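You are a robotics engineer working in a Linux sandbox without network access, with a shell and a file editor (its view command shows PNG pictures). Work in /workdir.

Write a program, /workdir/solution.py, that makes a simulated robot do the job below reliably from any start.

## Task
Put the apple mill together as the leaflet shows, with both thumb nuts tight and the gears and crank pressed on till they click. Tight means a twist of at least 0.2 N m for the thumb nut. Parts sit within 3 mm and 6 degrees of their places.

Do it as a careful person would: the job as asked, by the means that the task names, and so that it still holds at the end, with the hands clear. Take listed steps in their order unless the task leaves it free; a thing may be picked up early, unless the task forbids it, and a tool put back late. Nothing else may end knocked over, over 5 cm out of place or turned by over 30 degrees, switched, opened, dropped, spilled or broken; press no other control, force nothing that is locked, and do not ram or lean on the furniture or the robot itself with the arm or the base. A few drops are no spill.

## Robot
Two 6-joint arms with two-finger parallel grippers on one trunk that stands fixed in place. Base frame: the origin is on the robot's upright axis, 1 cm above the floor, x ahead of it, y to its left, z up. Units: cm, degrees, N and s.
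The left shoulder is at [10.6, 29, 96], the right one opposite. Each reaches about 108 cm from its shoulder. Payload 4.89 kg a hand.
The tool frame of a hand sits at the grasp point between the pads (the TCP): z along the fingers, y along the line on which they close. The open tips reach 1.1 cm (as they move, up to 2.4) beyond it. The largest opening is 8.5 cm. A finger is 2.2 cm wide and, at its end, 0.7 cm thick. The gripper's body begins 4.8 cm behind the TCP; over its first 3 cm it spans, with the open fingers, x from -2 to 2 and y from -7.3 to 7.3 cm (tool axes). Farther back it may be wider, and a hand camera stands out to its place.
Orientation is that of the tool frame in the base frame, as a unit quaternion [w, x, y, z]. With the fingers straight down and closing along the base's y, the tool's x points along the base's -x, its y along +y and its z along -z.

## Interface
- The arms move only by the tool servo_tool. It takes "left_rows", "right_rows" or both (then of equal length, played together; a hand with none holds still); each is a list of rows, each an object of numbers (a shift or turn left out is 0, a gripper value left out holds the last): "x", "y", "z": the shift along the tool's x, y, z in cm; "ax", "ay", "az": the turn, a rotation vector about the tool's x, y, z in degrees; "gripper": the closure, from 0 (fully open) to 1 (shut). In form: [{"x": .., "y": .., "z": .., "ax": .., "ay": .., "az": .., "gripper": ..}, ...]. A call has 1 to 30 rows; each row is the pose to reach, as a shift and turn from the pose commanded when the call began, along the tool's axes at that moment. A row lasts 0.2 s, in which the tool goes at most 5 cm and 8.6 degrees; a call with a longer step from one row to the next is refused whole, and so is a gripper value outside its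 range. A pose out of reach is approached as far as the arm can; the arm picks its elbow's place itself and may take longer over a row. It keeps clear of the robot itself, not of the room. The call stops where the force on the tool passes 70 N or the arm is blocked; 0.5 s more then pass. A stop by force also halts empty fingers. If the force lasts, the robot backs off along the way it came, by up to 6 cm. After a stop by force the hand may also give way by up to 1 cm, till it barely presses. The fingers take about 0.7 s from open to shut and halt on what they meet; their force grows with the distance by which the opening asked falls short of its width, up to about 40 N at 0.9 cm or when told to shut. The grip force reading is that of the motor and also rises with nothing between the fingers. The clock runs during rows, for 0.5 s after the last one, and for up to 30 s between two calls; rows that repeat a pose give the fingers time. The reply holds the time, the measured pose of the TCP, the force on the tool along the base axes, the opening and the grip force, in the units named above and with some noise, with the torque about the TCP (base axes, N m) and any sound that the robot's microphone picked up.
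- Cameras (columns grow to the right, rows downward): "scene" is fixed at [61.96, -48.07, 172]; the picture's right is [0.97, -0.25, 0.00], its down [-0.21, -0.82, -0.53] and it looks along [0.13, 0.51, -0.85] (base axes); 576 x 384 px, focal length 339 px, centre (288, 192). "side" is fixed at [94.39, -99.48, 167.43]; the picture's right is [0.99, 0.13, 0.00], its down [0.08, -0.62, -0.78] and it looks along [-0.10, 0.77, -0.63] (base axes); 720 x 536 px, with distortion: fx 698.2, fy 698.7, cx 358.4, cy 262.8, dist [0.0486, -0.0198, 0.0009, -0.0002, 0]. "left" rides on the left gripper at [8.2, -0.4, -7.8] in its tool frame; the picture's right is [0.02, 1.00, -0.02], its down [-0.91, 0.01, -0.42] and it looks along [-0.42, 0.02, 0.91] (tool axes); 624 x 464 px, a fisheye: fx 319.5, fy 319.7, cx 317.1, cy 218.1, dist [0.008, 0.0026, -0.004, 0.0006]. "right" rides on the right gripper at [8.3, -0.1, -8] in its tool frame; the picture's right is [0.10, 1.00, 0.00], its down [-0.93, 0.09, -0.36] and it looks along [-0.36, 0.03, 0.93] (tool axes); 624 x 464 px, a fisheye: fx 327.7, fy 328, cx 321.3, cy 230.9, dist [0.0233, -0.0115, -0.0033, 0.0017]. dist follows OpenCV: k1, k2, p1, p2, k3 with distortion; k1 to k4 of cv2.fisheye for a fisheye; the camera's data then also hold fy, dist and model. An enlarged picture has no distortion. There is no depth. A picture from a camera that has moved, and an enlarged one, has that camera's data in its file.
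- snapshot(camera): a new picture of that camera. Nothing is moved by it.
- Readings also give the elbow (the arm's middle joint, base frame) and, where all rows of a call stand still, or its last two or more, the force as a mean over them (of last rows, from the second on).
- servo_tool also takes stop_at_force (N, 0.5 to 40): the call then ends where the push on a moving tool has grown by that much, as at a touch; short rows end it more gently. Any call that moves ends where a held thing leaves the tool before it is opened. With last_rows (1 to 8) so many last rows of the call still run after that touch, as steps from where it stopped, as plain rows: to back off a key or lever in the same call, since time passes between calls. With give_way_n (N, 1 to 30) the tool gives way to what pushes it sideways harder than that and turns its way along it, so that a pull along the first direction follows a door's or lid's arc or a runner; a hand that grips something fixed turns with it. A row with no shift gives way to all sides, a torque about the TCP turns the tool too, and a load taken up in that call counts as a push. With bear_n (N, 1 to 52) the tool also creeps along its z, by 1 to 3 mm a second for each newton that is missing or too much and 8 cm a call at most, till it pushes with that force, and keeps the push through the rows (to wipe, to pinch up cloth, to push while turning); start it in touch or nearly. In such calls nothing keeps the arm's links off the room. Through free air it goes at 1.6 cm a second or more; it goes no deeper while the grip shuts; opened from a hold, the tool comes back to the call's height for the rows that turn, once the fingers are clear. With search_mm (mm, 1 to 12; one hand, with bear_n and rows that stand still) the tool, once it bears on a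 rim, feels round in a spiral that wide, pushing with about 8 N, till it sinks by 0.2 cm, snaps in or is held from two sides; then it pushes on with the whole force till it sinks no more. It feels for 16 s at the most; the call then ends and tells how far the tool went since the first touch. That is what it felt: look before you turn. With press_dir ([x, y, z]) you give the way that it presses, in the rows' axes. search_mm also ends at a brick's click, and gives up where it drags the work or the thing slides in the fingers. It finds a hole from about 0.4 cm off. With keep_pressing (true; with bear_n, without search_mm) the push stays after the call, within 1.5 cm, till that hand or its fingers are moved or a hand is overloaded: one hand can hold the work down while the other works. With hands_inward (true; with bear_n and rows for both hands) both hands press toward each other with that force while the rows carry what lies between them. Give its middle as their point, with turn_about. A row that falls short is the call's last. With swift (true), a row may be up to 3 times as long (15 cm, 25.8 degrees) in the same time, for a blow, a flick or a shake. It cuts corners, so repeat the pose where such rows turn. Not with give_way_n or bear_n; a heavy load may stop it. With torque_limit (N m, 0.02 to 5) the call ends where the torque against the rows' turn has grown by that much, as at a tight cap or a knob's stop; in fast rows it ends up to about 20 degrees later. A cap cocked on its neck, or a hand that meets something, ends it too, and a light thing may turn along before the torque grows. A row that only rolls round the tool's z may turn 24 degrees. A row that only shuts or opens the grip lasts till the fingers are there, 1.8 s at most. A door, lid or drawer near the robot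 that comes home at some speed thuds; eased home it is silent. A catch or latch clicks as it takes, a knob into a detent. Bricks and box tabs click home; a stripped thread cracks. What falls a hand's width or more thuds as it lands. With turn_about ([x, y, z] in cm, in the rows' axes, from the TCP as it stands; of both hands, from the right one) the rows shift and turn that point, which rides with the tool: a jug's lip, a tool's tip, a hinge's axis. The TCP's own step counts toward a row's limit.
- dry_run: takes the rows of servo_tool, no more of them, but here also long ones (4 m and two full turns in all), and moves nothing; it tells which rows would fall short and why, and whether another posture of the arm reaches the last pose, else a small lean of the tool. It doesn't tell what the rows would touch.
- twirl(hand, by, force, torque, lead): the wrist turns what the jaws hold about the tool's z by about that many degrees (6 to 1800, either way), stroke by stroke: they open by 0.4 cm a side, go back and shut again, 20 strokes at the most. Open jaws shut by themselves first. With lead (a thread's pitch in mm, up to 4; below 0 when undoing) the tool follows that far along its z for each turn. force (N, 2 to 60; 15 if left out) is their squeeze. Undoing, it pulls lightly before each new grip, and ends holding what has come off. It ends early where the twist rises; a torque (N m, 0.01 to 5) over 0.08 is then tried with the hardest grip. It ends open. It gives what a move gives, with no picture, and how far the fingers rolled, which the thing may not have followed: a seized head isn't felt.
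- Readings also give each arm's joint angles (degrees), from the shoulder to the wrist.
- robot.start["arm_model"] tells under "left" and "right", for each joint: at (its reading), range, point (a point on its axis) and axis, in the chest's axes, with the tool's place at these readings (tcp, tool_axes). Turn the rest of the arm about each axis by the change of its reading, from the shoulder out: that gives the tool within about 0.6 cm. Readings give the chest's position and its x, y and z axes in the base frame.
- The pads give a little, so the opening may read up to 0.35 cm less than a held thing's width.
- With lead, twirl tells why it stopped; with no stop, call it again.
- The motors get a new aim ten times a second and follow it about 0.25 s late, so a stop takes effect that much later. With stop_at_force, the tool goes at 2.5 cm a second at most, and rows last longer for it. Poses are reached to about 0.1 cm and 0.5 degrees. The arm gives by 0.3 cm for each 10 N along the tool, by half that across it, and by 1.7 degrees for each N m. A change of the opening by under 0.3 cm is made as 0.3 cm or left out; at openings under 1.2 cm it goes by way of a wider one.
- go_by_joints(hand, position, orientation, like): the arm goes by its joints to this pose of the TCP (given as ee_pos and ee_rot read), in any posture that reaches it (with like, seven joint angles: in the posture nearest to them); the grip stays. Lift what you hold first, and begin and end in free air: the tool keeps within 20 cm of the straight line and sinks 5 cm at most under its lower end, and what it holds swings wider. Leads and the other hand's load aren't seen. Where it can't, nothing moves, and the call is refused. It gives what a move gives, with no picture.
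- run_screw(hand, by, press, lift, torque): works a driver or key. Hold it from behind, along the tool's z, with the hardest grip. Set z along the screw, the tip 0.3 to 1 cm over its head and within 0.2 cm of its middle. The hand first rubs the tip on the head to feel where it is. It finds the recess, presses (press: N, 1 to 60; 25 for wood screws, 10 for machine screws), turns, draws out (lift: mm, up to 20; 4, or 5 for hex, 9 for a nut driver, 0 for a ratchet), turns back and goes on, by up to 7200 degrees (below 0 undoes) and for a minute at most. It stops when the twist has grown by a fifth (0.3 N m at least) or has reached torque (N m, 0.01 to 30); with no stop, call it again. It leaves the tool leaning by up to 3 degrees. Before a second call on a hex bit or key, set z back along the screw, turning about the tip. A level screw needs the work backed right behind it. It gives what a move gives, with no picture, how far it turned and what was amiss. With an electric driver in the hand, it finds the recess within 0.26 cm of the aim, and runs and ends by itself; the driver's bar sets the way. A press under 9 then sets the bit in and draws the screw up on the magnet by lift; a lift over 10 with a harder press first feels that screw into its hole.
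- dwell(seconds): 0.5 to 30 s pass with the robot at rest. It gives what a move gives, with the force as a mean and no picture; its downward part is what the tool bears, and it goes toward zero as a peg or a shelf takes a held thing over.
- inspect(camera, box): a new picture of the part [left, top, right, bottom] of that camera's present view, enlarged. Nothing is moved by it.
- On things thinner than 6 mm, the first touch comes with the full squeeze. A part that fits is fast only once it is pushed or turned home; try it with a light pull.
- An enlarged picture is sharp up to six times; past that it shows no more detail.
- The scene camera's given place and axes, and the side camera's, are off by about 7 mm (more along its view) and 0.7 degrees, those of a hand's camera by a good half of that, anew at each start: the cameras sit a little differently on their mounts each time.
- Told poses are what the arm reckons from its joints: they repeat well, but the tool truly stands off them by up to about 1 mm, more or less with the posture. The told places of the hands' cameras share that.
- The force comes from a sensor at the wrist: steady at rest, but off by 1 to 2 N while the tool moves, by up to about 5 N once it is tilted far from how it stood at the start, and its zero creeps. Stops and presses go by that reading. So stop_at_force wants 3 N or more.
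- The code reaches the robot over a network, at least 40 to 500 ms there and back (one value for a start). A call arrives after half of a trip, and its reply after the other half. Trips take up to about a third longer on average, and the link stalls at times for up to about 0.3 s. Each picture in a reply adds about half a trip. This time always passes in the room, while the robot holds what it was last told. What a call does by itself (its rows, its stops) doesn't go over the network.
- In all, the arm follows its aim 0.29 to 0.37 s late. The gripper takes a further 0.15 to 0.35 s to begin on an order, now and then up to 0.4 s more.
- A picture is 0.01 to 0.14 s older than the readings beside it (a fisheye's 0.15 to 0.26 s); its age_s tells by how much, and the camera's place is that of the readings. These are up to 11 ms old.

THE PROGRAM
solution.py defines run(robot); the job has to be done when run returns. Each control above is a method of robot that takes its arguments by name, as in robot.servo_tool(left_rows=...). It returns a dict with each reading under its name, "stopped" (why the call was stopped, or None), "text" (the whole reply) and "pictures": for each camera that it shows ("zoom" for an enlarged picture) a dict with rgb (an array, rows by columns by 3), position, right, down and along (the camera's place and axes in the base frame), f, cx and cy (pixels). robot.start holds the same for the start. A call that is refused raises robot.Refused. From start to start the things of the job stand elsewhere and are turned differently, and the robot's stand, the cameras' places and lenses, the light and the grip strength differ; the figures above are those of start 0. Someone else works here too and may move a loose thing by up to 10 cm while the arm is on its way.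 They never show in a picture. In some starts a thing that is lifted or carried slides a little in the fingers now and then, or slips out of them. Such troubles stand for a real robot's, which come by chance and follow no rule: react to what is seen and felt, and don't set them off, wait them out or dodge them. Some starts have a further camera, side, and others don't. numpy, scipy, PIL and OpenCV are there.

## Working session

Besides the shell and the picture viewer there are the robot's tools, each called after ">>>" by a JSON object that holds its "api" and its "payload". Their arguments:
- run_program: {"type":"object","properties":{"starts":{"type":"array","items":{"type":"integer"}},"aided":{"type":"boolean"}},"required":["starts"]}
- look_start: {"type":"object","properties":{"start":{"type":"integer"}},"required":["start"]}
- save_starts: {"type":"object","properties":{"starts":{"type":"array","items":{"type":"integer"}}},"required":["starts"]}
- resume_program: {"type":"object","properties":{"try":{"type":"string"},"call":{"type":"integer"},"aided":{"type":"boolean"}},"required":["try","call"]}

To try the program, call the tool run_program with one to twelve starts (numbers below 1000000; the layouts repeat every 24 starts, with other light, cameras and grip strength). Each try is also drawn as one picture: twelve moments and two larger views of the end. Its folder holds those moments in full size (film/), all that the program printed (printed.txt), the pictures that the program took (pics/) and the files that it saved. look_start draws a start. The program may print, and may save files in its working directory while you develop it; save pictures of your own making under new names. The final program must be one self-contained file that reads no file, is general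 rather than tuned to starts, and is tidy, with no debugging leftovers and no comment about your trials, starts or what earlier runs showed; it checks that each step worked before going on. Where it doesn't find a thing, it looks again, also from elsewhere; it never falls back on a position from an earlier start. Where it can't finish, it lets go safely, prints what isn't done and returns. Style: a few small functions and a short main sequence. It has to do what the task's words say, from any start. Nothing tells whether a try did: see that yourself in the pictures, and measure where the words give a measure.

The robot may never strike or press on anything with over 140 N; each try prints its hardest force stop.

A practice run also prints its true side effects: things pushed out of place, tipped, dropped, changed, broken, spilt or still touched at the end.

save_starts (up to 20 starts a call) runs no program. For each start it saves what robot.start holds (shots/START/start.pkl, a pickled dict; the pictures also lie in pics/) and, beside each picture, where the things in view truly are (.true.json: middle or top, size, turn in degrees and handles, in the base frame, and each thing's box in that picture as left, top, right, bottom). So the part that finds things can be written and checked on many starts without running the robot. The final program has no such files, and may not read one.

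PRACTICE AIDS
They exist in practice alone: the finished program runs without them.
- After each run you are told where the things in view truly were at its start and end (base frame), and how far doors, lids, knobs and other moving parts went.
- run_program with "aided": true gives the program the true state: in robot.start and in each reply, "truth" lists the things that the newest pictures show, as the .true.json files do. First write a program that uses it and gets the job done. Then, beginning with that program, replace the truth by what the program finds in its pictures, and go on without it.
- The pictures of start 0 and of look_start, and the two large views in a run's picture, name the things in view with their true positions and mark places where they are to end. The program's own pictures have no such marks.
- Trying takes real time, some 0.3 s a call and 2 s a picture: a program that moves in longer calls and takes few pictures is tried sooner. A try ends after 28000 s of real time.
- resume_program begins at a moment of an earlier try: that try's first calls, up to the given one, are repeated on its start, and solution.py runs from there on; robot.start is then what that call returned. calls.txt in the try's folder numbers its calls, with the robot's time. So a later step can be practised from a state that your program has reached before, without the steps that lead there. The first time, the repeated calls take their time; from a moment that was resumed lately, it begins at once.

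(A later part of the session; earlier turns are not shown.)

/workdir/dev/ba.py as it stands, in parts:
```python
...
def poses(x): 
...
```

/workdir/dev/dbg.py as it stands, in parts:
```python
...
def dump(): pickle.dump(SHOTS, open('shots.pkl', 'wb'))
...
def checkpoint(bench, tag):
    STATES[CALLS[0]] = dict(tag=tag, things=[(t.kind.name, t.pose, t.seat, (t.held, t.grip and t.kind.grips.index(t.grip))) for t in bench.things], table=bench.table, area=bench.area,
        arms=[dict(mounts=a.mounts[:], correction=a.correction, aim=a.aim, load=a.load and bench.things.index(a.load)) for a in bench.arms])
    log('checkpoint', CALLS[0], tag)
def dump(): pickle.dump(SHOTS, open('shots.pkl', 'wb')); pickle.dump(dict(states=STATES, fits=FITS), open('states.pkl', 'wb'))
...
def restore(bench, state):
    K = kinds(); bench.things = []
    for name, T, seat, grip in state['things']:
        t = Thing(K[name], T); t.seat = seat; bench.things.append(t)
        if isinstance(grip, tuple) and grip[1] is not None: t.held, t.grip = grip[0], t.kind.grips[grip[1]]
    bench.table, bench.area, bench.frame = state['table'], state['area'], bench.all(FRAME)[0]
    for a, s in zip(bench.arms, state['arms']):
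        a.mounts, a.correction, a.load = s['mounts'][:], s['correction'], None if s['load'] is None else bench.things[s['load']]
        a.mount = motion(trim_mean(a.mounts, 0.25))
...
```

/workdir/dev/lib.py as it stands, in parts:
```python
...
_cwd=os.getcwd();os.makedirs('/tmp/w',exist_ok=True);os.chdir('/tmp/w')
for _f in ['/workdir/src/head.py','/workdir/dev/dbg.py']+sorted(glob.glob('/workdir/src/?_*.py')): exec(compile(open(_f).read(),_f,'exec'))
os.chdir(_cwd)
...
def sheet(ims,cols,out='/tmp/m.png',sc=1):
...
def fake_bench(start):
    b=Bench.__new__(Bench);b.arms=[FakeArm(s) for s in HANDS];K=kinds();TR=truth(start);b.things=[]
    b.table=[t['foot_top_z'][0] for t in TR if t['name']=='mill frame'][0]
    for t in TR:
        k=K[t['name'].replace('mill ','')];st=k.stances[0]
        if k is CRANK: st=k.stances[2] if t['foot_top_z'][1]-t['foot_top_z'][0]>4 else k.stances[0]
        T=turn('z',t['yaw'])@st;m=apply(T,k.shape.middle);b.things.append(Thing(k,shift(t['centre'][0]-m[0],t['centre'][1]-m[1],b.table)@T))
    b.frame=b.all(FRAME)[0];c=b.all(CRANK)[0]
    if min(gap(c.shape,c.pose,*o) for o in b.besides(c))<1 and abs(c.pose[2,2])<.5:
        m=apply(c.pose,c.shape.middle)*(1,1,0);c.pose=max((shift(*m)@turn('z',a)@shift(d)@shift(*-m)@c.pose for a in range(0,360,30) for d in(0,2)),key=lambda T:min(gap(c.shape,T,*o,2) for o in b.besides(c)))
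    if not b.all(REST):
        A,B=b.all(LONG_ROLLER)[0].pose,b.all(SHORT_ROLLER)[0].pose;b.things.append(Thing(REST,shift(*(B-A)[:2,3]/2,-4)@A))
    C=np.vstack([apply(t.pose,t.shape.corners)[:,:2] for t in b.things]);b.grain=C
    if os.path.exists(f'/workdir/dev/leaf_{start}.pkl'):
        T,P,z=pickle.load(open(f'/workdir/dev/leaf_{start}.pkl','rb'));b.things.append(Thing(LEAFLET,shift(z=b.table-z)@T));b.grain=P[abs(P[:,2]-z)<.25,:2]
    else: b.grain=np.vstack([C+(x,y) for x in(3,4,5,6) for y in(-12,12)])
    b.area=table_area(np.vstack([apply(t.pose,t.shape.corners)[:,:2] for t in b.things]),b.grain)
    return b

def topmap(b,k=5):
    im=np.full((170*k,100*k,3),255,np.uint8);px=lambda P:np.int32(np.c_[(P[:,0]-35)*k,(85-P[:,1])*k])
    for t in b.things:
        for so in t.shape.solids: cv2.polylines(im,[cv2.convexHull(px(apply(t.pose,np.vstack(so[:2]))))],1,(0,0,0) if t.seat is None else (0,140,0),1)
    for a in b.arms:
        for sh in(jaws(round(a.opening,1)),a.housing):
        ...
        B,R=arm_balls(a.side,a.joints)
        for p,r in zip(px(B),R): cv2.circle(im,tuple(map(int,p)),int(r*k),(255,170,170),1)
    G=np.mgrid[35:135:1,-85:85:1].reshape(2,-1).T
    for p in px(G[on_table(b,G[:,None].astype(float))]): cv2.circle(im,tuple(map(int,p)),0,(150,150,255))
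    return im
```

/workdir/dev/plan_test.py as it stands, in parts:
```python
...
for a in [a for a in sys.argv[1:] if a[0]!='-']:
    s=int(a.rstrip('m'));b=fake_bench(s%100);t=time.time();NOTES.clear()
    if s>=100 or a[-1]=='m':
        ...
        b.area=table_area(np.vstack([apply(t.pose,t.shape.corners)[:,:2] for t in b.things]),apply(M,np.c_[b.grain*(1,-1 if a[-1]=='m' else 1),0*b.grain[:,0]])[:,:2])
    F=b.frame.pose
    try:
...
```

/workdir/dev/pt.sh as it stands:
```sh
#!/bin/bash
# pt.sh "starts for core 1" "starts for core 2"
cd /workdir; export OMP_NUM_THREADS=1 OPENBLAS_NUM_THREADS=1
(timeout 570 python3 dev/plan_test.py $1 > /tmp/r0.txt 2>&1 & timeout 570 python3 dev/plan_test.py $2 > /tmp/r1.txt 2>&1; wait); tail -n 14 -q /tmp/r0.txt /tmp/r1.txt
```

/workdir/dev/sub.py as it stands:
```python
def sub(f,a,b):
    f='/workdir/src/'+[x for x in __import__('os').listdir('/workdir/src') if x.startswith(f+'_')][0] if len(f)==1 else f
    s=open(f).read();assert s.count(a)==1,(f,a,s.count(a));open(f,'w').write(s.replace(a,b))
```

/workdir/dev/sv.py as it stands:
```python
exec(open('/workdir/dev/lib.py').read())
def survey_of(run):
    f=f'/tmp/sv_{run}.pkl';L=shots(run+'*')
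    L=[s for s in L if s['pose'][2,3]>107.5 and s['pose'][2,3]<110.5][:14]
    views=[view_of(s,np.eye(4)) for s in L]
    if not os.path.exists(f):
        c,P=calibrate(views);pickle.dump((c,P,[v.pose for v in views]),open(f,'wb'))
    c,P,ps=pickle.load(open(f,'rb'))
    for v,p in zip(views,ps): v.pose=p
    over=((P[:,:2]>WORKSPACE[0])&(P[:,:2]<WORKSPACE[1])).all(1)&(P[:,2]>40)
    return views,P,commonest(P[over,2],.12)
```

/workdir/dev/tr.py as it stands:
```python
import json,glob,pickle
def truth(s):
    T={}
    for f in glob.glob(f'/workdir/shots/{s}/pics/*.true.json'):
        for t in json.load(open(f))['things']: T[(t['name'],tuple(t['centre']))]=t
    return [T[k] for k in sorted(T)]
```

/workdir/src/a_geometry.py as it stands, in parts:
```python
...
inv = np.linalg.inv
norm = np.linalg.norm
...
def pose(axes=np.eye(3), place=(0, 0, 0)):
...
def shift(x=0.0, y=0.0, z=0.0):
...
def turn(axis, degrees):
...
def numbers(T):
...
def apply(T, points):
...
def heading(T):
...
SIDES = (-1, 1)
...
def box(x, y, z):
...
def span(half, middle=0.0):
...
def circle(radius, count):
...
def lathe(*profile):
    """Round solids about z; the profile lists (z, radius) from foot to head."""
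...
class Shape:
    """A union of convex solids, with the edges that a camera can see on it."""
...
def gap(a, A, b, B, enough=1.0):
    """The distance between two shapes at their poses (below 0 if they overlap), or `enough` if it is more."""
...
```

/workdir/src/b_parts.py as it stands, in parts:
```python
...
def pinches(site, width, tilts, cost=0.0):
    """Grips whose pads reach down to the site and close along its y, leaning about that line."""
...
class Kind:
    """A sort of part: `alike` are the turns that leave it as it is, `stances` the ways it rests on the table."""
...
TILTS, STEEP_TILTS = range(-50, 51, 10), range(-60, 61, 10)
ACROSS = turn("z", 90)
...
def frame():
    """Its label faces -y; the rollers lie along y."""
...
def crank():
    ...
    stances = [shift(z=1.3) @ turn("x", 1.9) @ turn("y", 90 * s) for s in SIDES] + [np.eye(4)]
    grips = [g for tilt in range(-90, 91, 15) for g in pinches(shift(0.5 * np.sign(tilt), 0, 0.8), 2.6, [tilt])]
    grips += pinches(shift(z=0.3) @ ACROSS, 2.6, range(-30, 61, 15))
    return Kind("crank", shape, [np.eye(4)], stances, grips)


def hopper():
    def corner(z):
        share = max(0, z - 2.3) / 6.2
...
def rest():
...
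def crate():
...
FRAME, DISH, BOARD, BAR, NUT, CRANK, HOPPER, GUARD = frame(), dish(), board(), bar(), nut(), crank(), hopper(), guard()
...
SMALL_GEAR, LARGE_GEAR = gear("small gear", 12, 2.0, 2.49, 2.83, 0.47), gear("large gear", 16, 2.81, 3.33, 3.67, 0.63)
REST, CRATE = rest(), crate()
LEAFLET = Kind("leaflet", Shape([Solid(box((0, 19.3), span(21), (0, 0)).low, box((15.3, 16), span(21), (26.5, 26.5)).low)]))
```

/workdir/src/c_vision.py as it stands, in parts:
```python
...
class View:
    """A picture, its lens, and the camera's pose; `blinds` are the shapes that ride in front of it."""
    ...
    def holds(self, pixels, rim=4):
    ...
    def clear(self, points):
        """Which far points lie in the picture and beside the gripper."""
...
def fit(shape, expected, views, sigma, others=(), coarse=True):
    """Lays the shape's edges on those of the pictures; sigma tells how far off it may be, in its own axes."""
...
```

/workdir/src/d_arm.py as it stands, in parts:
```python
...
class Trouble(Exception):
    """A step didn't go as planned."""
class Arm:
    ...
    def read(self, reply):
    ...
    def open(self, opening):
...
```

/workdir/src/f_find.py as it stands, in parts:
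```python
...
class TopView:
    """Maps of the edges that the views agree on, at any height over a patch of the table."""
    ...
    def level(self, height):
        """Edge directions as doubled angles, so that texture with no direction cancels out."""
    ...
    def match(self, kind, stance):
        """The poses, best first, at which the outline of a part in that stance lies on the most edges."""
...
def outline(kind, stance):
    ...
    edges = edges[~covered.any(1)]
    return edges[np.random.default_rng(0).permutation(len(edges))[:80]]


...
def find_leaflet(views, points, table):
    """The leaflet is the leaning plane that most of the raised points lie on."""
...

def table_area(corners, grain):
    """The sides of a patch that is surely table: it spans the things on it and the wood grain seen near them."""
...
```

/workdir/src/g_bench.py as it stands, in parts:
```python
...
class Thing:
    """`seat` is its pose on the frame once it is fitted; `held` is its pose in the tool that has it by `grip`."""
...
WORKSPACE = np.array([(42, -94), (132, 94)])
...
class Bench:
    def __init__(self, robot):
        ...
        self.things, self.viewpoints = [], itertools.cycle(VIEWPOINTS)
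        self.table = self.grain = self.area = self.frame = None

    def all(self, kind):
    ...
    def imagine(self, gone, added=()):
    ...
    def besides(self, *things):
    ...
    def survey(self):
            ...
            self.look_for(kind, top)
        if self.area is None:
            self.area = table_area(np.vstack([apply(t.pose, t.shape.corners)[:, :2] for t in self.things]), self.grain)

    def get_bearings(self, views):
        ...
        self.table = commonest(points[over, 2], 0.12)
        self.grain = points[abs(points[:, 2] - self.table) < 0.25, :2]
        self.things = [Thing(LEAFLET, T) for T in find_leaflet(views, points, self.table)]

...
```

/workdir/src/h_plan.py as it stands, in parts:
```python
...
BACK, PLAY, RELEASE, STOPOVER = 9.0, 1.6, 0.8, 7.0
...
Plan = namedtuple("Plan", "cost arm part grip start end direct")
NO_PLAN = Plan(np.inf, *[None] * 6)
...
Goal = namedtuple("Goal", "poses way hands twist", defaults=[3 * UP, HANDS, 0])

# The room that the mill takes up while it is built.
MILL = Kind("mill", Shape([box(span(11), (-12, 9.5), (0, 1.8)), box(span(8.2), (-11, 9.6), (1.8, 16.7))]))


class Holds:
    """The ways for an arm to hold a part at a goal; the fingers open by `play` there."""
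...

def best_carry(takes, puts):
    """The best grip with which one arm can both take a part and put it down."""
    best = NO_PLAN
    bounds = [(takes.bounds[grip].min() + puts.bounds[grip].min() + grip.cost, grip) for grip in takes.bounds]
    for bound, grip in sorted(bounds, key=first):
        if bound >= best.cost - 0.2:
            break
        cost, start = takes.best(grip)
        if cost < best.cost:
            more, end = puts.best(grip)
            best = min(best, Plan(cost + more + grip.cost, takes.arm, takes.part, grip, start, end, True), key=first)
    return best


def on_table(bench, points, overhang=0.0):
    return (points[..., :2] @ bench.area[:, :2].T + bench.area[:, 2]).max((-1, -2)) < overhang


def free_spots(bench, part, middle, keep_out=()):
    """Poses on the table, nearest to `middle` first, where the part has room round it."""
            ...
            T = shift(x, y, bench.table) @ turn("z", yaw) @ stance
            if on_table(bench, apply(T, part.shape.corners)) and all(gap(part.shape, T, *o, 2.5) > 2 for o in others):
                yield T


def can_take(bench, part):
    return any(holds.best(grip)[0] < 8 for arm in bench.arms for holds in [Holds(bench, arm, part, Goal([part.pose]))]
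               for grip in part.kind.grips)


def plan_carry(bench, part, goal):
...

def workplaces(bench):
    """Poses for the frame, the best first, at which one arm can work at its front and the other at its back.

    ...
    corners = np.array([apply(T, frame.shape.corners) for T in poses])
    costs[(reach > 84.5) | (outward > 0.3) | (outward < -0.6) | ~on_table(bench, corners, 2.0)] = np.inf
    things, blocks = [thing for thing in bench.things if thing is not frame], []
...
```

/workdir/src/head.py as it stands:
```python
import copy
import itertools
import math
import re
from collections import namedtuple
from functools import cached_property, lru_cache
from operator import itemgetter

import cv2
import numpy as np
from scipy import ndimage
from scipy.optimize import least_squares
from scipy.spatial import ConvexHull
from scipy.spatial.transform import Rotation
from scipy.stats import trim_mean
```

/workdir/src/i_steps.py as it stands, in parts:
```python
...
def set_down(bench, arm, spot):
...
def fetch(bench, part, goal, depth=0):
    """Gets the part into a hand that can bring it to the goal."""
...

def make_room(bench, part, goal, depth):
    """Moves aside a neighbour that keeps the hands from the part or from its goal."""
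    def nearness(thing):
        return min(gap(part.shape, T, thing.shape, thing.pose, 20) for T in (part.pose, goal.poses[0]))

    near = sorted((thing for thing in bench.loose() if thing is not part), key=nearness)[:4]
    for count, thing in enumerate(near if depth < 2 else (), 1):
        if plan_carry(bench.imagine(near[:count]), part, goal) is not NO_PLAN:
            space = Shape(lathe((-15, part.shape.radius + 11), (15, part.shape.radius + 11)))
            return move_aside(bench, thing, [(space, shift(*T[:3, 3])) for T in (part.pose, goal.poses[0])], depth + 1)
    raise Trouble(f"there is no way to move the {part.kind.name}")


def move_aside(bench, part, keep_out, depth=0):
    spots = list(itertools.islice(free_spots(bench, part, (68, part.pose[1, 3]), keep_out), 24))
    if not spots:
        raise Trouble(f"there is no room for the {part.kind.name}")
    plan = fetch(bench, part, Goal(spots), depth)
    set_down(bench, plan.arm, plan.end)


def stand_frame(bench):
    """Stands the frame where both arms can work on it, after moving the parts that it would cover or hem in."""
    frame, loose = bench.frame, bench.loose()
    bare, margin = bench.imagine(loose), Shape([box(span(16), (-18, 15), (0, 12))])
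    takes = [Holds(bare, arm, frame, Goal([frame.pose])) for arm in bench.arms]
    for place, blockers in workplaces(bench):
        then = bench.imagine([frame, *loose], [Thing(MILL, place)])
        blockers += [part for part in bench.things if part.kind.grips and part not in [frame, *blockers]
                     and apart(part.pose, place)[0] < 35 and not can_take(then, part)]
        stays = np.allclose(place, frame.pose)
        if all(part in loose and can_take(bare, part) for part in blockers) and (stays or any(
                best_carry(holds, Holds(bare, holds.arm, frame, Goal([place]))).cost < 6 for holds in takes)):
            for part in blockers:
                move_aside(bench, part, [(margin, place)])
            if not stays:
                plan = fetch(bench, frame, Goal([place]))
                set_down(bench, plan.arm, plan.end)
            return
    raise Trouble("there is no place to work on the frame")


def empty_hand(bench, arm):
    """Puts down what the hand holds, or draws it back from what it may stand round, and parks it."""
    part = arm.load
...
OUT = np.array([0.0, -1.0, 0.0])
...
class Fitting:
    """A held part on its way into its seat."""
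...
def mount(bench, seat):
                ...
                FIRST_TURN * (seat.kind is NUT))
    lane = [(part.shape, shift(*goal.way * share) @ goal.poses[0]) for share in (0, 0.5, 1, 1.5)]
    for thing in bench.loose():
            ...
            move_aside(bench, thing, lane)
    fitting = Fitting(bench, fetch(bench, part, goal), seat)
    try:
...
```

```bash
cd /workdir && python3 - <<'EOF'
exec(open('dev/sub.py').read())
s=open('src/f_find.py').read();i=s.index('def table_area')
s=s[:i]+'''def on_table(board, points, rim):
    """Whether all the points are at least `rim` inside the table top at that pose."""
    return (abs(apply(inv(board), points)[..., :2]) < TABLE.shape.corners[:, :2].max(0) - rim).all((-1, -2))


def find_table(top, points):
    """The table top is the oblong that lies on edges, and round the points that were seen at its height."""
    grain = points[abs(points[:, 2] - top.table) < 0.25, None]
    return max(top.match(TABLE, np.eye(4)), key=lambda guess: guess[0] * on_table(guess[1], grain, -1).mean() ** 3)[1]
'''
open('src/f_find.py','w').write(s)
sub('f','permutation(len(edges))[:80]]','permutation(len(edges))[:max(80, int(3 * kind.shape.radius))]]')
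sub('b','REST, CRATE = rest(), crate()\n','REST, CRATE = rest(), crate()\nTABLE = Kind("table", Shape([box(span(36), span(70), (-0.01, 0))], step=1.5))\n')
EOF
cat > /tmp/t.py <<'EOF'
exec(open('/workdir/dev/sv.py').read())
out={}
for run in ['013_start1','013_start34','013_start4','013_start7','013_start8','017_start3']:
    views,P,z=survey_of(run);top=TopView(views,*WORKSPACE,z);t=time.time();T=find_table(top,P);G=P[abs(P[:,2]-z)<.25,None]
    print(run,round(time.time()-t),T[:2,3],round(heading(T),1),[(round(float(s),2),round(float(on_table(T,G,-1).mean()),2)) for s,T in top.match(TABLE,np.eye(4))[:5]])
    out[int(run.split('start')[-1])%24]=(T@turn('z',180*(T[0,0]<0)),find_leaflet(views,P,z)[0])
for s in range(12):
    if s in out: continue
    TR=truth(s);z=[t['foot_top_z'][0] for t in TR if t['name']=='mill frame'][0];st=pickle.load(open(f'shots/{s}/start.pkl','rb'))
    vs=[View(st['pictures'][k]) for k in ('scene',)];top=TopView(vs,*WORKSPACE,z);top.level(0);top.levels[0]=[m*8 for m in top.levels[0]];C=np.array([t['centre'] for t in TR])
    T=find_table(top,C*(1,1,0)+(0,0,z));T=T@turn('z',180*(T[0,0]<0))
    f=max((fit(LEAFLET.shape,T@shift(x,y),vs,(2,3,.1,.1,.3,3)) for x in(7,10,13,16) for y in(-12,-6,0,6)),key=lambda f:f.score)
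    print(s,T[:2,3],round(heading(T),1),round(f.score,2),numbers(inv(T)@f.pose));out[s]=(T,f.pose)
pickle.dump(out,open('dev/tables.pkl','wb'))
EOF
python3 /tmp/t.py
```

```text
Traceback (most recent call last):
  File "/tmp/t.py", line 4, in <module>
    views,P,z=survey_of(run);top=TopView(views,*WORKSPACE,z);t=time.time();T=find_table(top,P);G=P[abs(P[:,2]-z)<.25,None]
                                                                             ~~~~~~~~~~^^^^^^^
  File "/workdir/src/f_find.py", line 152, in find_table
    return max(top.match(TABLE, np.eye(4)), key=lambda guess: guess[0] * on_table(guess[1], grain, -1).mean() ** 3)[1]
           ~~~^^^^^^^^^^^^^^^^^^^^^^^^^^^^^^^^^^^^^^^^^^^^^^^^^^^^^^^^^^^^^^^^^^^^^^^^^^^^^^^^^^^^^^^^^^^^^^^^^^^^^
  File "/workdir/src/f_find.py", line 152, in <lambda>
    return max(top.match(TABLE, np.eye(4)), key=lambda guess: guess[0] * on_table(guess[1], grain, -1).mean() ** 3)[1]
                                                                         ~~~~~~~~^^^^^^^^^^^^^^^^^^^^^
  File "/workdir/src/h_plan.py", line 70, in on_table
    return (points[..., :2] @ bench.area[:, :2].T + bench.area[:, 2]).max((-1, -2)) < overhang
                              ^^^^^^^^^^
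AttributeError: 'numpy.ndarray' object has no attribute 'area'
```

```bash
cd /workdir && python3 - <<'EOF'
exec(open('dev/sub.py').read())
sub('f','''def on_table(board, points, rim):
    """Whether all the points are at least `rim` inside the table top at that pose."""
    return (abs(apply(inv(board), points)''','''def on_table(tabletop, points, rim):
    """Whether all the points are at least `rim` inside the table top at that pose."""
    return (abs(apply(inv(tabletop), points)''')
sub('h','''def on_table(bench, points, overhang=0.0):
    return (points[..., :2] @ bench.area[:, :2].T + bench.area[:, 2]).max((-1, -2)) < overhang


''','')
sub('h','on_table(bench, apply(T, part.shape.corners))','on_table(bench.tabletop, apply(T, part.shape.corners), 3)')
sub('h','~on_table(bench, corners, 2.0)','~on_table(bench.tabletop, corners, 0)')
sub('g','''        if self.area is None:
            self.area = table_area(np.vstack([apply(t.pose, t.shape.corners)[:, :2] for t in self.things]), self.grain)
''','')
sub('g','''        self.grain = points[abs(points[:, 2] - self.table) < 0.25, :2]
''','''        self.tabletop = find_table(TopView(views, *WORKSPACE, self.table), points)
''')
sub('g','self.table = self.grain = self.area = self.frame = None','self.table = self.tabletop = self.frame = None')
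sub('dev/dbg.py','area=bench.area','tabletop=bench.tabletop')
sub('dev/dbg.py',"bench.table, bench.area, bench.frame = state['table'], state['area']","bench.table, bench.tabletop, bench.frame = state['table'], state.get('tabletop', shift(84.2, 29, 73.15) @ turn('z', 14.9))")
EOF
python3 /tmp/t.py
```

```text
013_start1 6 [ 96.   -20.75] 166.9 [(0.21, 1.0), (0.18, 0.19), (0.17, 0.92), (0.15, 0.84), (0.15, 0.99)]
013_start34 6 [ 96.5 -10. ] 178.2 [(0.31, 1.0), (0.22, 0.12), (0.2, 1.0), (0.2, 0.96), (0.2, 0.63)]
013_start4 6 [92.5 23. ] 14.0 [(0.24, 1.0), (0.18, 0.91), (0.17, 0.93), (0.17, 0.99), (0.16, 0.96)]
013_start7 6 [100.75 -27.25] 167.7 [(0.19, 0.98), (0.14, 0.98), (0.13, 0.96), (0.13, 0.09), (0.13, 0.98)]
013_start8 6 [89.75 23.  ] 10.9 [(0.22, 0.99), (0.18, 0.78), (0.16, 0.25), (0.15, 0.95), (0.15, 0.91)]
017_start3 6 [84.25 28.75] 14.5 [(0.17, 0.99), (0.17, 0.91), (0.15, 0.86), (0.14, 0.99), (0.14, 0.98)]
0 [94.   13.75] 7.0 0.63 [12.56 -3.49 -0.03  0.04 -0.43 -4.4 ]
2 [ 66.25 -32.25] -10.5 0.35 [ 7.16  9.53 -0.    0.   -0.05  1.12]
5 [ 93.5  -30.75] 0.0 0.55 [10.8  -7.95 -0.12 -0.03  0.14  8.83]
6 [87.5  4.5] -10.1 0.75 [ 16.54 -16.03   0.02  -0.04  -0.11   0.17]
9 [99.25 18.5 ] 10.1 0.64 [15.42 -3.39 -0.01  0.04  0.02  1.15]
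11 [ 94.   -14.75] -2.6 0.4 [11.44 -2.08 -0.04  0.06 -0.01 -3.69]
```

```bash
cd /workdir && python3 - <<'EOF'
s=open('dev/lib.py').read()
i=s.index("    C=np.vstack([apply(t.pose,t.shape.corners)[:,:2] for t in b.things]);b.grain=C");j=s.index("def topmap")
s=s[:i]+'''    T,L=pickle.load(open('/workdir/dev/tables.pkl','rb'))[start%24]
    if start%24 in(2,5,6):
        C=apply(inv(T),np.vstack([apply(t.pose,t.shape.corners) for t in b.things]));T=T@shift(C[:,0].min()+34,apply(inv(T),b.frame.pose[:3,3])[1])
        if start%24==2: L=T@shift(14,-5)
    b.tabletop=shift(z=b.table-T[2,3])@T;b.things+=[Thing(LEAFLET,shift(z=b.table-L[2,3])@L),Thing(CRATE,b.tabletop@shift(25,53)@turn('z',90))]
    return b

'''+s[j:]
s=s.replace("G=np.mgrid[35:135:1,-85:85:1].reshape(2,-1).T\n    for p in px(G[on_table(b,G[:,None].astype(float))]): cv2.circle(im,tuple(map(int,p)),0,(150,150,255))","cv2.polylines(im,[px(apply(b.tabletop,TABLE.shape.solids[0].low))],1,(100,100,255),1)")
open('dev/lib.py','w').write(s)
EOF
cat > /tmp/t.py <<'EOF'
exec(open('/workdir/dev/lib.py').read())
ims=[]
for s in range(12):
    b=fake_bench(s);M=shift(75)@inv(b.tabletop);r=numbers(inv(b.tabletop));b.arms=[]
    for t in b.things: t.pose=M@t.pose
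    b.tabletop=shift(75);ims.append(cv2.putText(topmap(b,4)[50:630,:310].copy(),f'{s} {r[0]:.0f},{r[1]:.0f},{r[5]:.0f}',(20,35),0,.7,(255,0,0),2))
sheet(ims,6,sc=.95)
EOF
python3 /tmp/t.py
```

```text
(no output)
```

View /tmp/m.png

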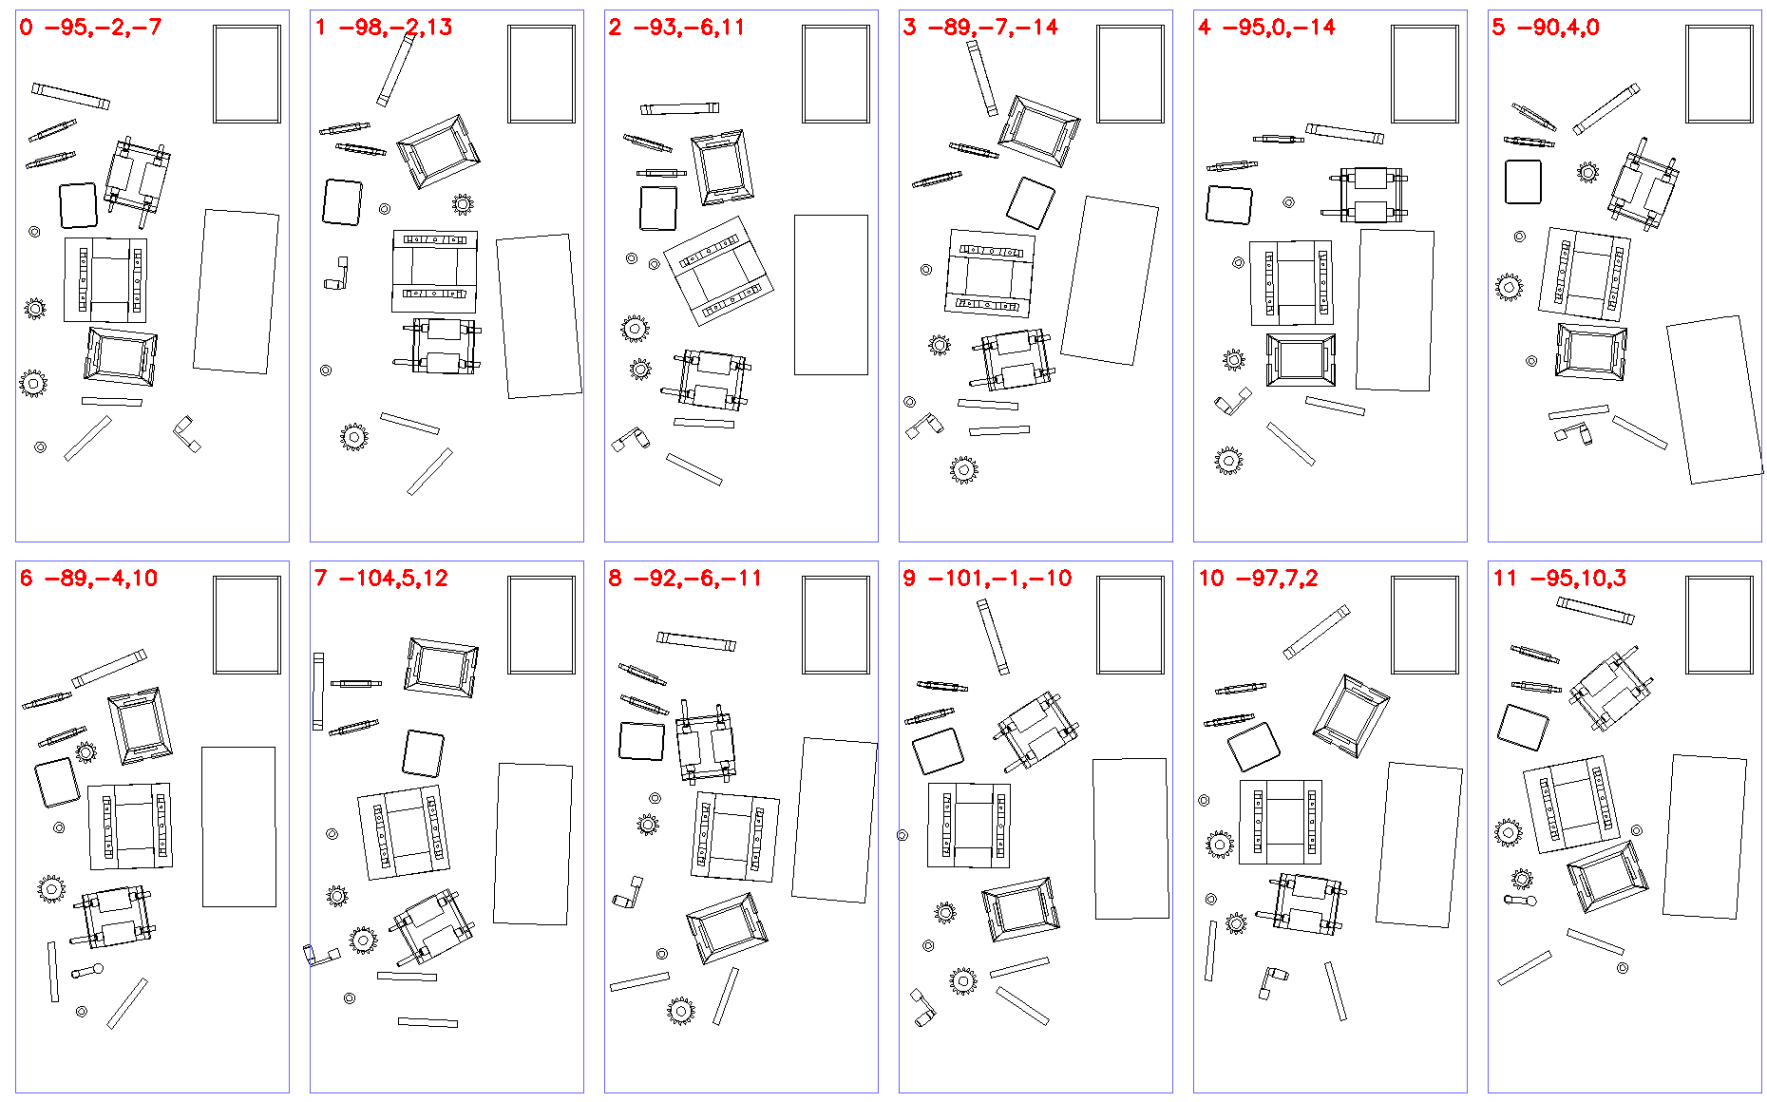

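```bash
cd /workdir && cat >> dev/lib.py <<'EOF'

def synthetic(seed):
    r=np.random.default_rng(seed);SMALL=(NUT,SMALL_GEAR,LARGE_GEAR,CRANK)
    if not os.path.exists('/tmp/pool.pkl'):
        pickle.dump([apply(inv(b.tabletop)@t.pose,t.shape.middle)[:2] for s in range(12) for b in [fake_bench(s)] for t in b.things if t.kind in SMALL],open('/tmp/pool.pkl','wb'))
    pool=pickle.load(open('/tmp/pool.pkl','rb'));b=fake_bench(seed%12)
    top=inv(shift(r.uniform(-104,-88),r.uniform(-9,9),-b.table)@turn('z',r.uniform(-15,15)));M=top@inv(b.tabletop);b.tabletop=top
    for t in b.things: t.pose=M@t.pose
    small=[t for t in b.things if t.kind in SMALL];b.things=[t for t in b.things if t not in small]
    ok=lambda t,T,g=1.3:on_table(top,apply(T,t.shape.corners),.5) and all(gap(t.shape,T,*o,2)>g for o in b.besides(t))
    for t in b.things:
        if t.kind in(FRAME,HOPPER,DISH,BAR,BOARD,GUARD):
            for k in range(30):
                m=t.shape.middle*(1,1,0);a=r.uniform(-15,15)+(r.choice([0,0,0,90,180,-90]) if t.kind is FRAME else r.normal()*15)
                T=shift(*r.normal(size=2)*2.5)@t.pose@shift(*m)@turn('z',a)@shift(*-m)
                if ok(t,T): t.pose=T;break
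    for t in small:
        while True:
            T=turn('z',r.uniform(0,360))@t.kind.stances[r.integers(len(t.kind.stances) if t.kind is CRANK else 1)%3]
            T=top@shift(*(pool[r.integers(len(pool))]+r.normal(size=2)*2-apply(T,t.shape.middle)[:2]))@T
            if ok(t,T) and all(norm(apply(T,t.shape.middle)[:2]-apply(o.pose,o.shape.middle)[:2])>7 for o in b.things if o.shape.radius>6): t.pose=T;b.things.append(t);break
    return b
EOF
python3 - <<'EOF'
exec(open('dev/sub.py').read())
s=open('dev/plan_test.py').read();i=s.index("    s=int(a.rstrip('m'))");j=s.index("    F=b.frame.pose")
s=s[:i]+"    s=int(a);b=fake_bench(s) if s<100 else synthetic(s);t=time.time();NOTES.clear()\n"+s[j:]
open('dev/plan_test.py','w').write(s)
s=open('src/h_plan.py').read();i=s.index("def can_take");j=s.index("def workplaces")
s=s[:i]+'''def both_hands(bench, part, goal, play=PLAY):
    return [Holds(bench, arm, part, goal, play) for arm in bench.arms]


def can_hold(hands, most=np.inf):
    return any(holds.best(grip)[0] < most for holds in hands for grip in holds.bounds)


def plan_carry(bench, part, goal):
    """Brings the part to the goal, or else to the first of one or two stopovers on the table."""
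    takes, puts = both_hands(bench, part, Goal([part.pose])), both_hands(bench, part, goal, RELEASE)
    best, reached, leading = best_carry(takes, puts), [], []
    spots = free_spots(bench, part, (68, 0.3 * goal.poses[0][1, 3])) if can_hold(takes) and can_hold(puts) else ()
    for count, spot in zip(range(200), spots):
        if best.cost < STOPOVER + 2 + count / 6:
            break
        there = both_hands(bench, part, Goal([spot]))
        leg, onward = best_carry(takes, there)._replace(direct=False), best_carry(there, puts).cost
        best = min(best, leg._replace(cost=leg.cost + STOPOVER + onward), key=first)
        reached.append((leg.cost, there, leg))
        leading.append((onward, there))
    for (cost, here, leg), (onward, there) in itertools.product(sorted(reached, key=first)[:40], sorted(leading, key=first)[:10]):
        cost += 2 * STOPOVER + onward
        if cost < best.cost - STOPOVER:
            best = min(best, leg._replace(cost=cost + best_carry(here, there).cost), key=first)
    return best


'''+s[j:]
i=s.index("def best_carry");j=s.index("def free_spots")
s=s[:i]+'''def best_carry(takes, puts):
    """The best hand and grip with which to both take a part and put it down."""
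    best = NO_PLAN
    options = [(take.bounds[grip].min() + put.bounds[grip].min() + grip.cost, grip, take, put)
               for take, put in zip(takes, puts) for grip in take.bounds]
    for bound, grip, take, put in sorted(options, key=first):
        if bound >= best.cost - 0.2:
            break
        cost, start = take.best(grip)
        if cost < best.cost:
            more, end = put.best(grip)
            best = min(best, Plan(cost + more + grip.cost, take.arm, take.part, grip, start, end, True), key=first)
    return best


'''+s[j:]
open('src/h_plan.py','w').write(s)
sub('i','''    takes = [Holds(bare, arm, frame, Goal([frame.pose])) for arm in bench.arms]
''','''    takes = both_hands(bare, frame, Goal([frame.pose]))
''')
sub('i','''(stays or any(
                best_carry(holds, Holds(bare, holds.arm, frame, Goal([place]))).cost < 6 for holds in takes)):''','''(
                stays or best_carry(takes, both_hands(bare, frame, Goal([place]))).cost < 6):''')
sub('i','''def stand_frame''','''def can_take(bench, part):
    return can_hold(both_hands(bench, part, Goal([part.pose])), 8)


def stand_frame''')
EOF
sed -i 's/tail -n 14 -q/cat/' dev/pt.sh; dev/pt.sh "0 1 2 3 4 5" "6 7 8 9 10 11"
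```

```text
0 [83. 11.] -84 -> [72.  8.] -165 geaL0 fraL0 disL0 rolL0 rolL3 boaL1 boaL1 hopL2 barR3 barR2 nutR9> nutL1 nutR1 geaL6 geaL6 FAIL there is no way to move the crank 12 s
1 [ 94. -18.] -14 -> [ 72. -18.] -15 craR0 fraR0 disL0 rolR0 rolR3 boaL1 boaR4 barR2 barR2 nutR1 nutR1 FAIL there is no way to move the small gear 6 s
2 [ 87. -10.] -165 -> [ 78. -14.] -165 nutL0 fraR0 disR0 rolR0 rolR3 boaL2 boaL2 barR2 barR2 nutR1 nutR1 geaL5 geaL6 craR17> craL6 hopL1 guaL2 ok 8 s
3 [73. 25.] -170 -> [73. 25.] -170 disL0 rolL0 rolL3 boaL1 boaL1 barL3 barR3 nutL1 nutL1 geaL5 geaL6 craR19> craL7 hopL1 guaL0 ok 9 s
4 [84. 19.] -75 -> [74. 16.] -165 nutL0 fraL0 disL0 rolL0 rolL6 boaL1 boaL1 hopL2 barR5 barR3 nutL1 nutL1 geaL5 geaL6 craR19> craL6 hopL1 guaL0 ok 10 s
5 [81. -4.] -98 -> [78. -2.] 0 fraR0 disL0 rolL0 rolL4 boaL1 boaL2 barR2 barR5 nutR1 nutL1 hopR1 geaR7 geaR6 craR17> craR6 hopR1 guaL0 ok 9 s
6 [ 84. -11.] -98 -> [ 78. -12.] 180 disL0 fraR0 disL0 rolR0 rolR3 boaR1 boaR1 barR4 barR2 nutR2 nutR1 geaL5 geaL6 craR13> craL6 hopL1 guaL1 ok 11 s
7 [ 91. -27.] -94 -> [ 78. -22.] -15 nutR0 fraR0 disR3 rolR0 rolR3 boaL2 boaR1 barR2 barR2 nutR1 nutR1 geaR5 geaR6 craR17> craR6 hopL2 guaR0 ok 7 s
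8 [88. 20.] 96 -> [82. 20.] 0 fraL0 disL0 rolL0 rolL3 boaL1 boaL1 barL3 barR10> barL2 nutL1 nutL1 geaR5 hopR1 geaR6 craL17> craR6 hopL1 guaL0 ok 10 s
9 [83. 16.] -81 -> [80. 16.] 0 fraL0 disL0 rolL0 rolL3 boaL1 boaL1 barR5 barR7 nutR8> nutL1 nutL1 geaR5 geaR6 craR17> craR6 hopL2 guaL0 ok 9 s
10 [85. -8.] -92 -> [ 78. -12.] -150 geaL0 fraR0 disR0 rolR0 rolR3 boaL2 boaL2 barR2 barR3 nutL1 nutR1 geaL6 geaL6 craR26> craL18> craL6 hopL1 guaL3 ok 11 s
11 [82. -8.] -81 -> [80. -8.] -150 fraL0 disR0 rolL0 rolL4 boaL2 boaL2 barR2 barR2 hopR1 nutR9> nutL1 nutR1 geaL5 FAIL the other hand can't get behind the frame 8 s
```

```bash
cd /workdir && python3 - <<'EOF'
exec(open('dev/sub.py').read())
sub('b','''    grips = [g for tilt in range(-90, 91, 15) for g in pinches(shift(0.5 * np.sign(tilt), 0, 0.8), 2.6, [tilt])]
    grips += pinches(shift(z=0.3) @ ACROSS, 2.6, range(-30, 61, 15))
''','''    grips = [g for tilt in range(-90, 91, 15) for g in pinches(shift(0.5 * np.sign(tilt), 0, 0.8), 2.6, [tilt])]
    grips += pinches(shift(z=0.3) @ ACROSS, 2.6, range(-30, 61, 15))
    for s, roll in itertools.product(SIDES, (-25, 0, 25)):
        site = shift(0, -6.15, 3.3) @ turn("z", roll) @ turn("y", 90 * s) @ shift(z=-0.35)
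        grips += pinches(site, 2.2, range(-45, 46, 15), 3)
    grips += [g for s in SIDES for g in pinches(shift(z=1.1) @ turn("y", 90 * s) @ shift(z=-0.8) @ ACROSS, 2.2, STEEP_TILTS, 1)]
''')
sub('h','def free_spots(bench, part, middle, keep_out=()):','def free_spots(bench, part, middle, keep_out=(), room=2.0):')
sub('h','''all(gap(part.shape, T, *o, 2.5) > 2 for o in others)''','''all(gap(part.shape, T, *o, room) >= room for o in others)''')
sub('h','''MILL = Kind("mill", Shape([box(span(11), (-12, 9.5), (0, 1.8)), box(span(8.2), (-11, 9.6), (1.8, 16.7))]))
''','''MILL = Kind("mill", Shape([box(span(11), (-12, 9.5), (0, 1.8)), box(span(8.2), (-11, 9.6), (1.8, 16.7))]))
WORKROOM = Shape([box(span(13), (-14, 11.5), (0, 20)), box(span(10), (-26, 19), (5, 20))])
''')
sub('h','# The room that the mill takes up while it is built.','# The room that the mill takes up while it is built, and the room that the hands need round it.')
s=open('src/i_steps.py').read();i=s.index("def make_room");j=s.index("def empty_hand")
s=s[:i]+'''def make_room(bench, part, goal, depth):
    """Moves aside a neighbour that keeps the hands from the part or from its goal."""
    ends = [(part.shape, T) for T in (part.pose, goal.poses[0])]
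    near = sorted((thing for thing in bench.loose() if thing is not part),
                  key=lambda thing: min(gap(*end, thing.shape, thing.pose, 30) for end in ends))
    for count, thing in enumerate(near if depth < 2 else (), 1):
        if plan_carry(bench.imagine(near[:count]), part, goal) is not NO_PLAN:
            space = Shape(lathe((-15, part.shape.radius + 8), (15, part.shape.radius + 8)))
            keep_out = [(space, shift(*T[:3, 3])) for _, T in ends] + [(WORKROOM, bench.workplace)]
            return move_aside(bench, thing, keep_out, depth + 1)
    raise Trouble(f"there is no way to move the {part.kind.name}")


def move_aside(bench, part, keep_out, depth=0):
    """Puts the part down elsewhere, with as much room round it as can be had."""
    for room in (8, 4, 2):
        goal = Goal(list(itertools.islice(free_spots(bench, part, (70, part.pose[1, 3]), keep_out, room), 30)))
        if goal.poses and plan_carry(bench, part, goal).cost < STOPOVER:
            break
    if not goal.poses:
        raise Trouble(f"there is no room for the {part.kind.name}")
    plan = fetch(bench, part, goal, depth)
    set_down(bench, plan.arm, plan.end)


def can_take(bench, part):
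    return can_hold(both_hands(bench, part, Goal([part.pose])), 9)


def stand_frame(bench):
    """Stands the frame where both arms can work on it, after moving the parts that it would cover or hem in."""
    frame, loose = bench.frame, bench.loose()
    bare = bench.imagine(loose)
    takes = both_hands(bare, frame, Goal([frame.pose]))
    for place, blockers in workplaces(bench):
        then = bench.imagine([frame, *loose], [Thing(MILL, place)])
        blockers += [part for part in bench.things if part.kind.grips and part not in [frame, *blockers]
                     and not can_take(then, part)]
        stays = np.allclose(place, frame.pose)
        if all(part in loose and can_take(bare, part) for part in blockers) and (
                stays or best_carry(takes, both_hands(bare, frame, Goal([place]))).cost < 6):
            bench.workplace = place
            for part in blockers:
                move_aside(bench, part, [(WORKROOM, place)])
            if not stays:
                plan = fetch(bench, frame, Goal([place]))
                set_down(bench, plan.arm, plan.end)
            return
    raise Trouble("there is no place to work on the frame")


'''+s[j:]
i=s.index("    lane = [(part.shape");j=s.index("    fitting = Fitting(")
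s=s[:i]+'''    for thing in bench.loose() if seat.way is OUT else ():
        if thing.kind in (HOPPER, CRANK) and thing is not part and gap(thing.shape, thing.pose, WORKROOM, F) < 0:
            move_aside(bench, thing, [(WORKROOM, F)])
'''+s[j:]
open('src/i_steps.py','w').write(s)
sub('g','self.table = self.tabletop = self.frame = None','self.table = self.tabletop = self.frame = self.workplace = None')
EOF
dev/pt.sh "0 1 11 $(seq 100 115)" "10 $(seq 116 135)"
```

```text
0 [83. 11.] -84 -> [72.  8.] -165 geaR0 fraL0 disL0 rolL0 rolL3 boaL1 boaL1 hopL2 barR3 barR2 nutL9> nutL1 nutR1 geaR12> geaL5 geaL6 craR33> craL17> craL6 hopL1 guaL0 ok 24 s
1 [ 94. -18.] -14 -> [78.  6.] -15 hopR3 disR0 boaL0 nutL0 fraR0 disR0 rolR0 rolR3 boaL1 boaL2 barR2 barR3 nutR1 nutL1 geaR6 geaR6 craR17> craR6 hopR2 guaL0 ok 39 s
11 [82. -8.] -81 -> [80. -8.] -150 fraL0 disR0 rolL0 rolL4 boaL2 boaL2 barR2 barR2 hopR1 nutR9> nutL1 nutR1 geaL5 geaL6 craR13> craL6 hopR1 guaL2 ok 11 s
100 [81.  4.] -175 -> [80. 10.] -15 fraL2 disL0 rolL3 rolL4 boaL1 boaL2 barR2 barR5 nutR1 nutL1 hopR1 geaR5 geaR6 craL24> craL17> craR6 hopR1 guaL0 ok 16 s
101 [80. -7.] -21 -> [80. -7.] -21  FAIL there is no place to work on the frame 150 s
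102 [ 96. -21.] -91 -> [ 96. -21.] -91  FAIL there is no place to work on the frame 26 s
103 [84. 17.] -162 -> [82. 20.] 0 fraL1 disL0 rolR3 rolL5 boaL1 boaL1 barR3 barR10> barL2 nutL1 nutL1 geaR5 geaR6 craR17> craR6 hopL1 guaL0 ok 11 s
104 [89. 10.] 100 -> [76.  4.] 180 geaL0 fraL0 disL0 rolL0 rolL3 boaL1 boaL1 barR3 barR2 nutL1 nutR1 hopR1 geaL5 geaL6 craR20> craL6 hopR1 guaL0 ok 13 s
105 [78.  8.] -72 -> [72.  4.] -165 fraL0 disL0 rolL0 rolL3 boaL1 boaL1 hopL2 barR3 barR3 nutR1 nutR1 geaR12> geaL5 geaL6 craR17> craL6 hopL1 guaL0 ok 16 s
106 [73. 23.] -73 -> [68. 22.] -150 fraL0 disL0 rolL0 rolR3 boaL1 boaL1 barL2 barR3 nutL1 nutL1 geaL5 geaL6 craL13> craL6 hopL1 guaL0 ok 9 s
107 [77.  6.] -90 -> [74.  4.] -165 fraL0 disL0 rolL0 rolL3 boaL2 boaL1 barR17> barR2 barR2 nutR1 nutR1 hopR1 geaL5 geaL6 craR13> craL6 hopR1 guaL0 ok 20 s
108 [79. 12.] -158 -> [78. 12.] 0 fraL0 disL0 rolL0 rolL3 boaL1 boaL1 barR3 hopL1 barR4 nutL1 nutL1 geaR5 geaR6 craR21> craR6 hopL1 guaL0 ok 13 s
109 [ 90. -15.] -93 -> [ 78. -16.] -165 geaL0 fraR0 disR0 rolR0 rolR3 boaR1 boaL2 barR2 barR2 nutR1 nutR1 geaL5 geaR13> geaL6 craR13> craL6 hopL1 guaL2 ok 12 s
110 [ 85. -10.] -151 -> [ 78. -12.] -165 fraR0 disR0 rolR0 rolR3 boaR2 boaL2 barR2 barR2 nutL11> nutR1 nutR1 hopR1 geaR12> geaL5 geaL6 craL24> craL17> craL6 hopR1 guaL1 ok 22 s
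111 [93.  4.] 172 -> [93.  4.] 172  FAIL there is no place to work on the frame 39 s
112 [ 90. -25.] -9 -> [ 90. -25.] -9  FAIL there is no place to work on the frame 36 s
113 [90. 25.] -2 -> [90. 25.] -2  FAIL there is no place to work on the frame 36 s
114 [90. 12.] -89 -> [82. 14.] -15 fraL0 disL0 rolR1 rolR3 boaL1 boaL4 barR3 barL3 nutR8> nutL1 nutL1 hopL1 geaR6 geaR6 craR17> craR6 hopL1 guaL0 ok 10 s
115 [81. -7.] -83 -> [72. -4.] 0 geaL0 fraL0 disL0 rolR0 rolR3 boaL1 boaL1 barR2 barR2 nutR1 nutR1 geaR5 geaL13> geaR6 craR24> craL17> craR6 hopL1 guaL0 ok 18 s
10 [85. -8.] -92 -> [ 78. -12.] -150 geaL0 fraR0 disR0 rolR0 rolR3 boaL2 boaL2 barR2 barR3 nutL1 nutR1 geaL6 geaL6 craR26> craL18> craL6 hopL1 guaL3 ok 15 s
116 [ 95. -33.] 167 -> [ 76. -24.] -30 nutL0 fraR1 disR0 rolR0 rolR4 boaR2 boaR1 barR2 barR2 nutR8> nutR1 nutL8> nutR1 geaR5 FAIL there is no free way for the right arm 8 s
117 [71.  5.] 3 -> [71.  5.] 3 disL0 rolL0 rolL3 boaL1 boaL1 barR2 barR5 nutR1 nutL1 hopR1 geaR5 geaR6 craR17> craR6 hopR1 guaL0 ok 10 s
118 [77.  4.] 12 -> [70.  0.] -165 fraL0 disL0 rolR0 rolR3 boaL1 boaL1 barR2 barR3 nutL1 nutR1 geaR15> geaL5 geaR13> geaL6 craR17> craL6 hopL1 guaL0 ok 19 s
119 [ 75. -11.] 106 -> [ 76. -10.] -150 fraR0 disL0 rolL0 rolL4 boaL2 boaL1 barR4 barR2 nutL1 nutR1 hopR1 geaR12> geaL5 geaR13> geaL6 craR17> craL6 hopR1 guaL1 ok 16 s
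120 [75. 16.] -72 -> [76. 16.] 0 fraL0 disL0 rolL0 rolL3 boaL1 boaL1 barR3 hopL2 barL3 nutL1 nutL1 geaR5 geaR6 craR17> craR6 hopL1 guaL0 ok 11 s
121 [87. -6.] -1 -> [76. -4.] -165 geaL0 fraR3 disL0 rolR0 rolR3 boaL1 boaL1 barR2 barR2 nutL1 nutR1 geaL5 geaL6 craR17> craL6 hopL1 guaL0 ok 10 s
122 [84.  9.] -165 -> [82. 16.] -15 fraL1 disL0 rolR1 rolR3 boaL1 boaL3 barR3 barR9> barL2 nutR8> nutL1 nutL1 hopL1 geaR5 geaR6 craL17> craR6 hopL1 guaL0 ok 10 s
123 [83. 19.] -174 -> [80. 20.] 180 fraL0 disL0 rolL0 rolL4 boaL1 boaL1 barL5 barR3 nutR16> nutL1 nutL1 geaL5 geaL6 craR17> craL6 hopL1 guaL0 ok 11 s
124 [ 73. -27.] 70 -> [ 73. -27.] 70  FAIL there is no place to work on the frame 110 s
125 [80.  6.] -96 -> [78. 10.] -30 fraL0 disL0 rolL0 rolL3 boaL1 boaL1 barR2 barR9 nutR1 nutL1 hopR1 geaR5 geaR6 craR17> craR6 hopR1 guaL0 ok 10 s
126 [102.  15.] -60 -> [102.  15.] -60  FAIL there is no place to work on the frame 28 s
127 [91. 11.] -78 -> [91. 11.] -78  FAIL there is no place to work on the frame 54 s
128 [88. -2.] 102 -> [ 70. -14.] 0 geaL0 fraR0 disL0 rolL0 rolL3 boaL1 boaL2 barR2 barR2 nutR1 nutL1 geaR5 geaL13> geaR6 craL17> craR6 hopR1 guaL0 ok 14 s
129 [ 79. -12.] 91 -> [ 79. -12.] 91  FAIL there is no place to work on the frame 60 s
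130 [84. 17.] -74 -> [84. 17.] -74  FAIL there is no place to work on the frame 64 s
131 [76.  1.] 109 -> [72.  2.] -165 nutL0 fraL0 disL0 rolL0 rolL3 boaL1 boaL1 barR2 barR2 nutL1 nutR1 hopR1 geaR12> geaL5 geaL6 craL13> craL6 hopR1 guaL0 ok 13 s
132 [ 91. -17.] -89 -> [ 91. -17.] -89  FAIL there is no place to work on the frame 38 s
133 [80.  9.] 83 -> [70.  4.] -150 geaL0 fraL0 disL0 rolR0 rolR3 boaL1 boaL1 barR2 barR2 nutL1 nutL1 geaL5 geaL6 craL6 hopL1 guaL0 ok 9 s
134 [79. -3.] -154 -> [79. -3.] -154 disL0 rolR0 rolR3 boaL1 boaL1 barR2 barR2 nutL1 nutR1 geaR13> geaL5 geaL6 craL6 FAIL there is no free way for the left arm 8 s
135 [ 81. -14.] 73 -> [ 76. -12.] -150 nutL0 fraR0 disL9> disL0 rolR0 rolR3 boaL2 boaR1 barR3 barR2 nutL1 nutR1 geaL6 geaL6 craL13> craL6 hopL2 guaL2 ok 10 s
```

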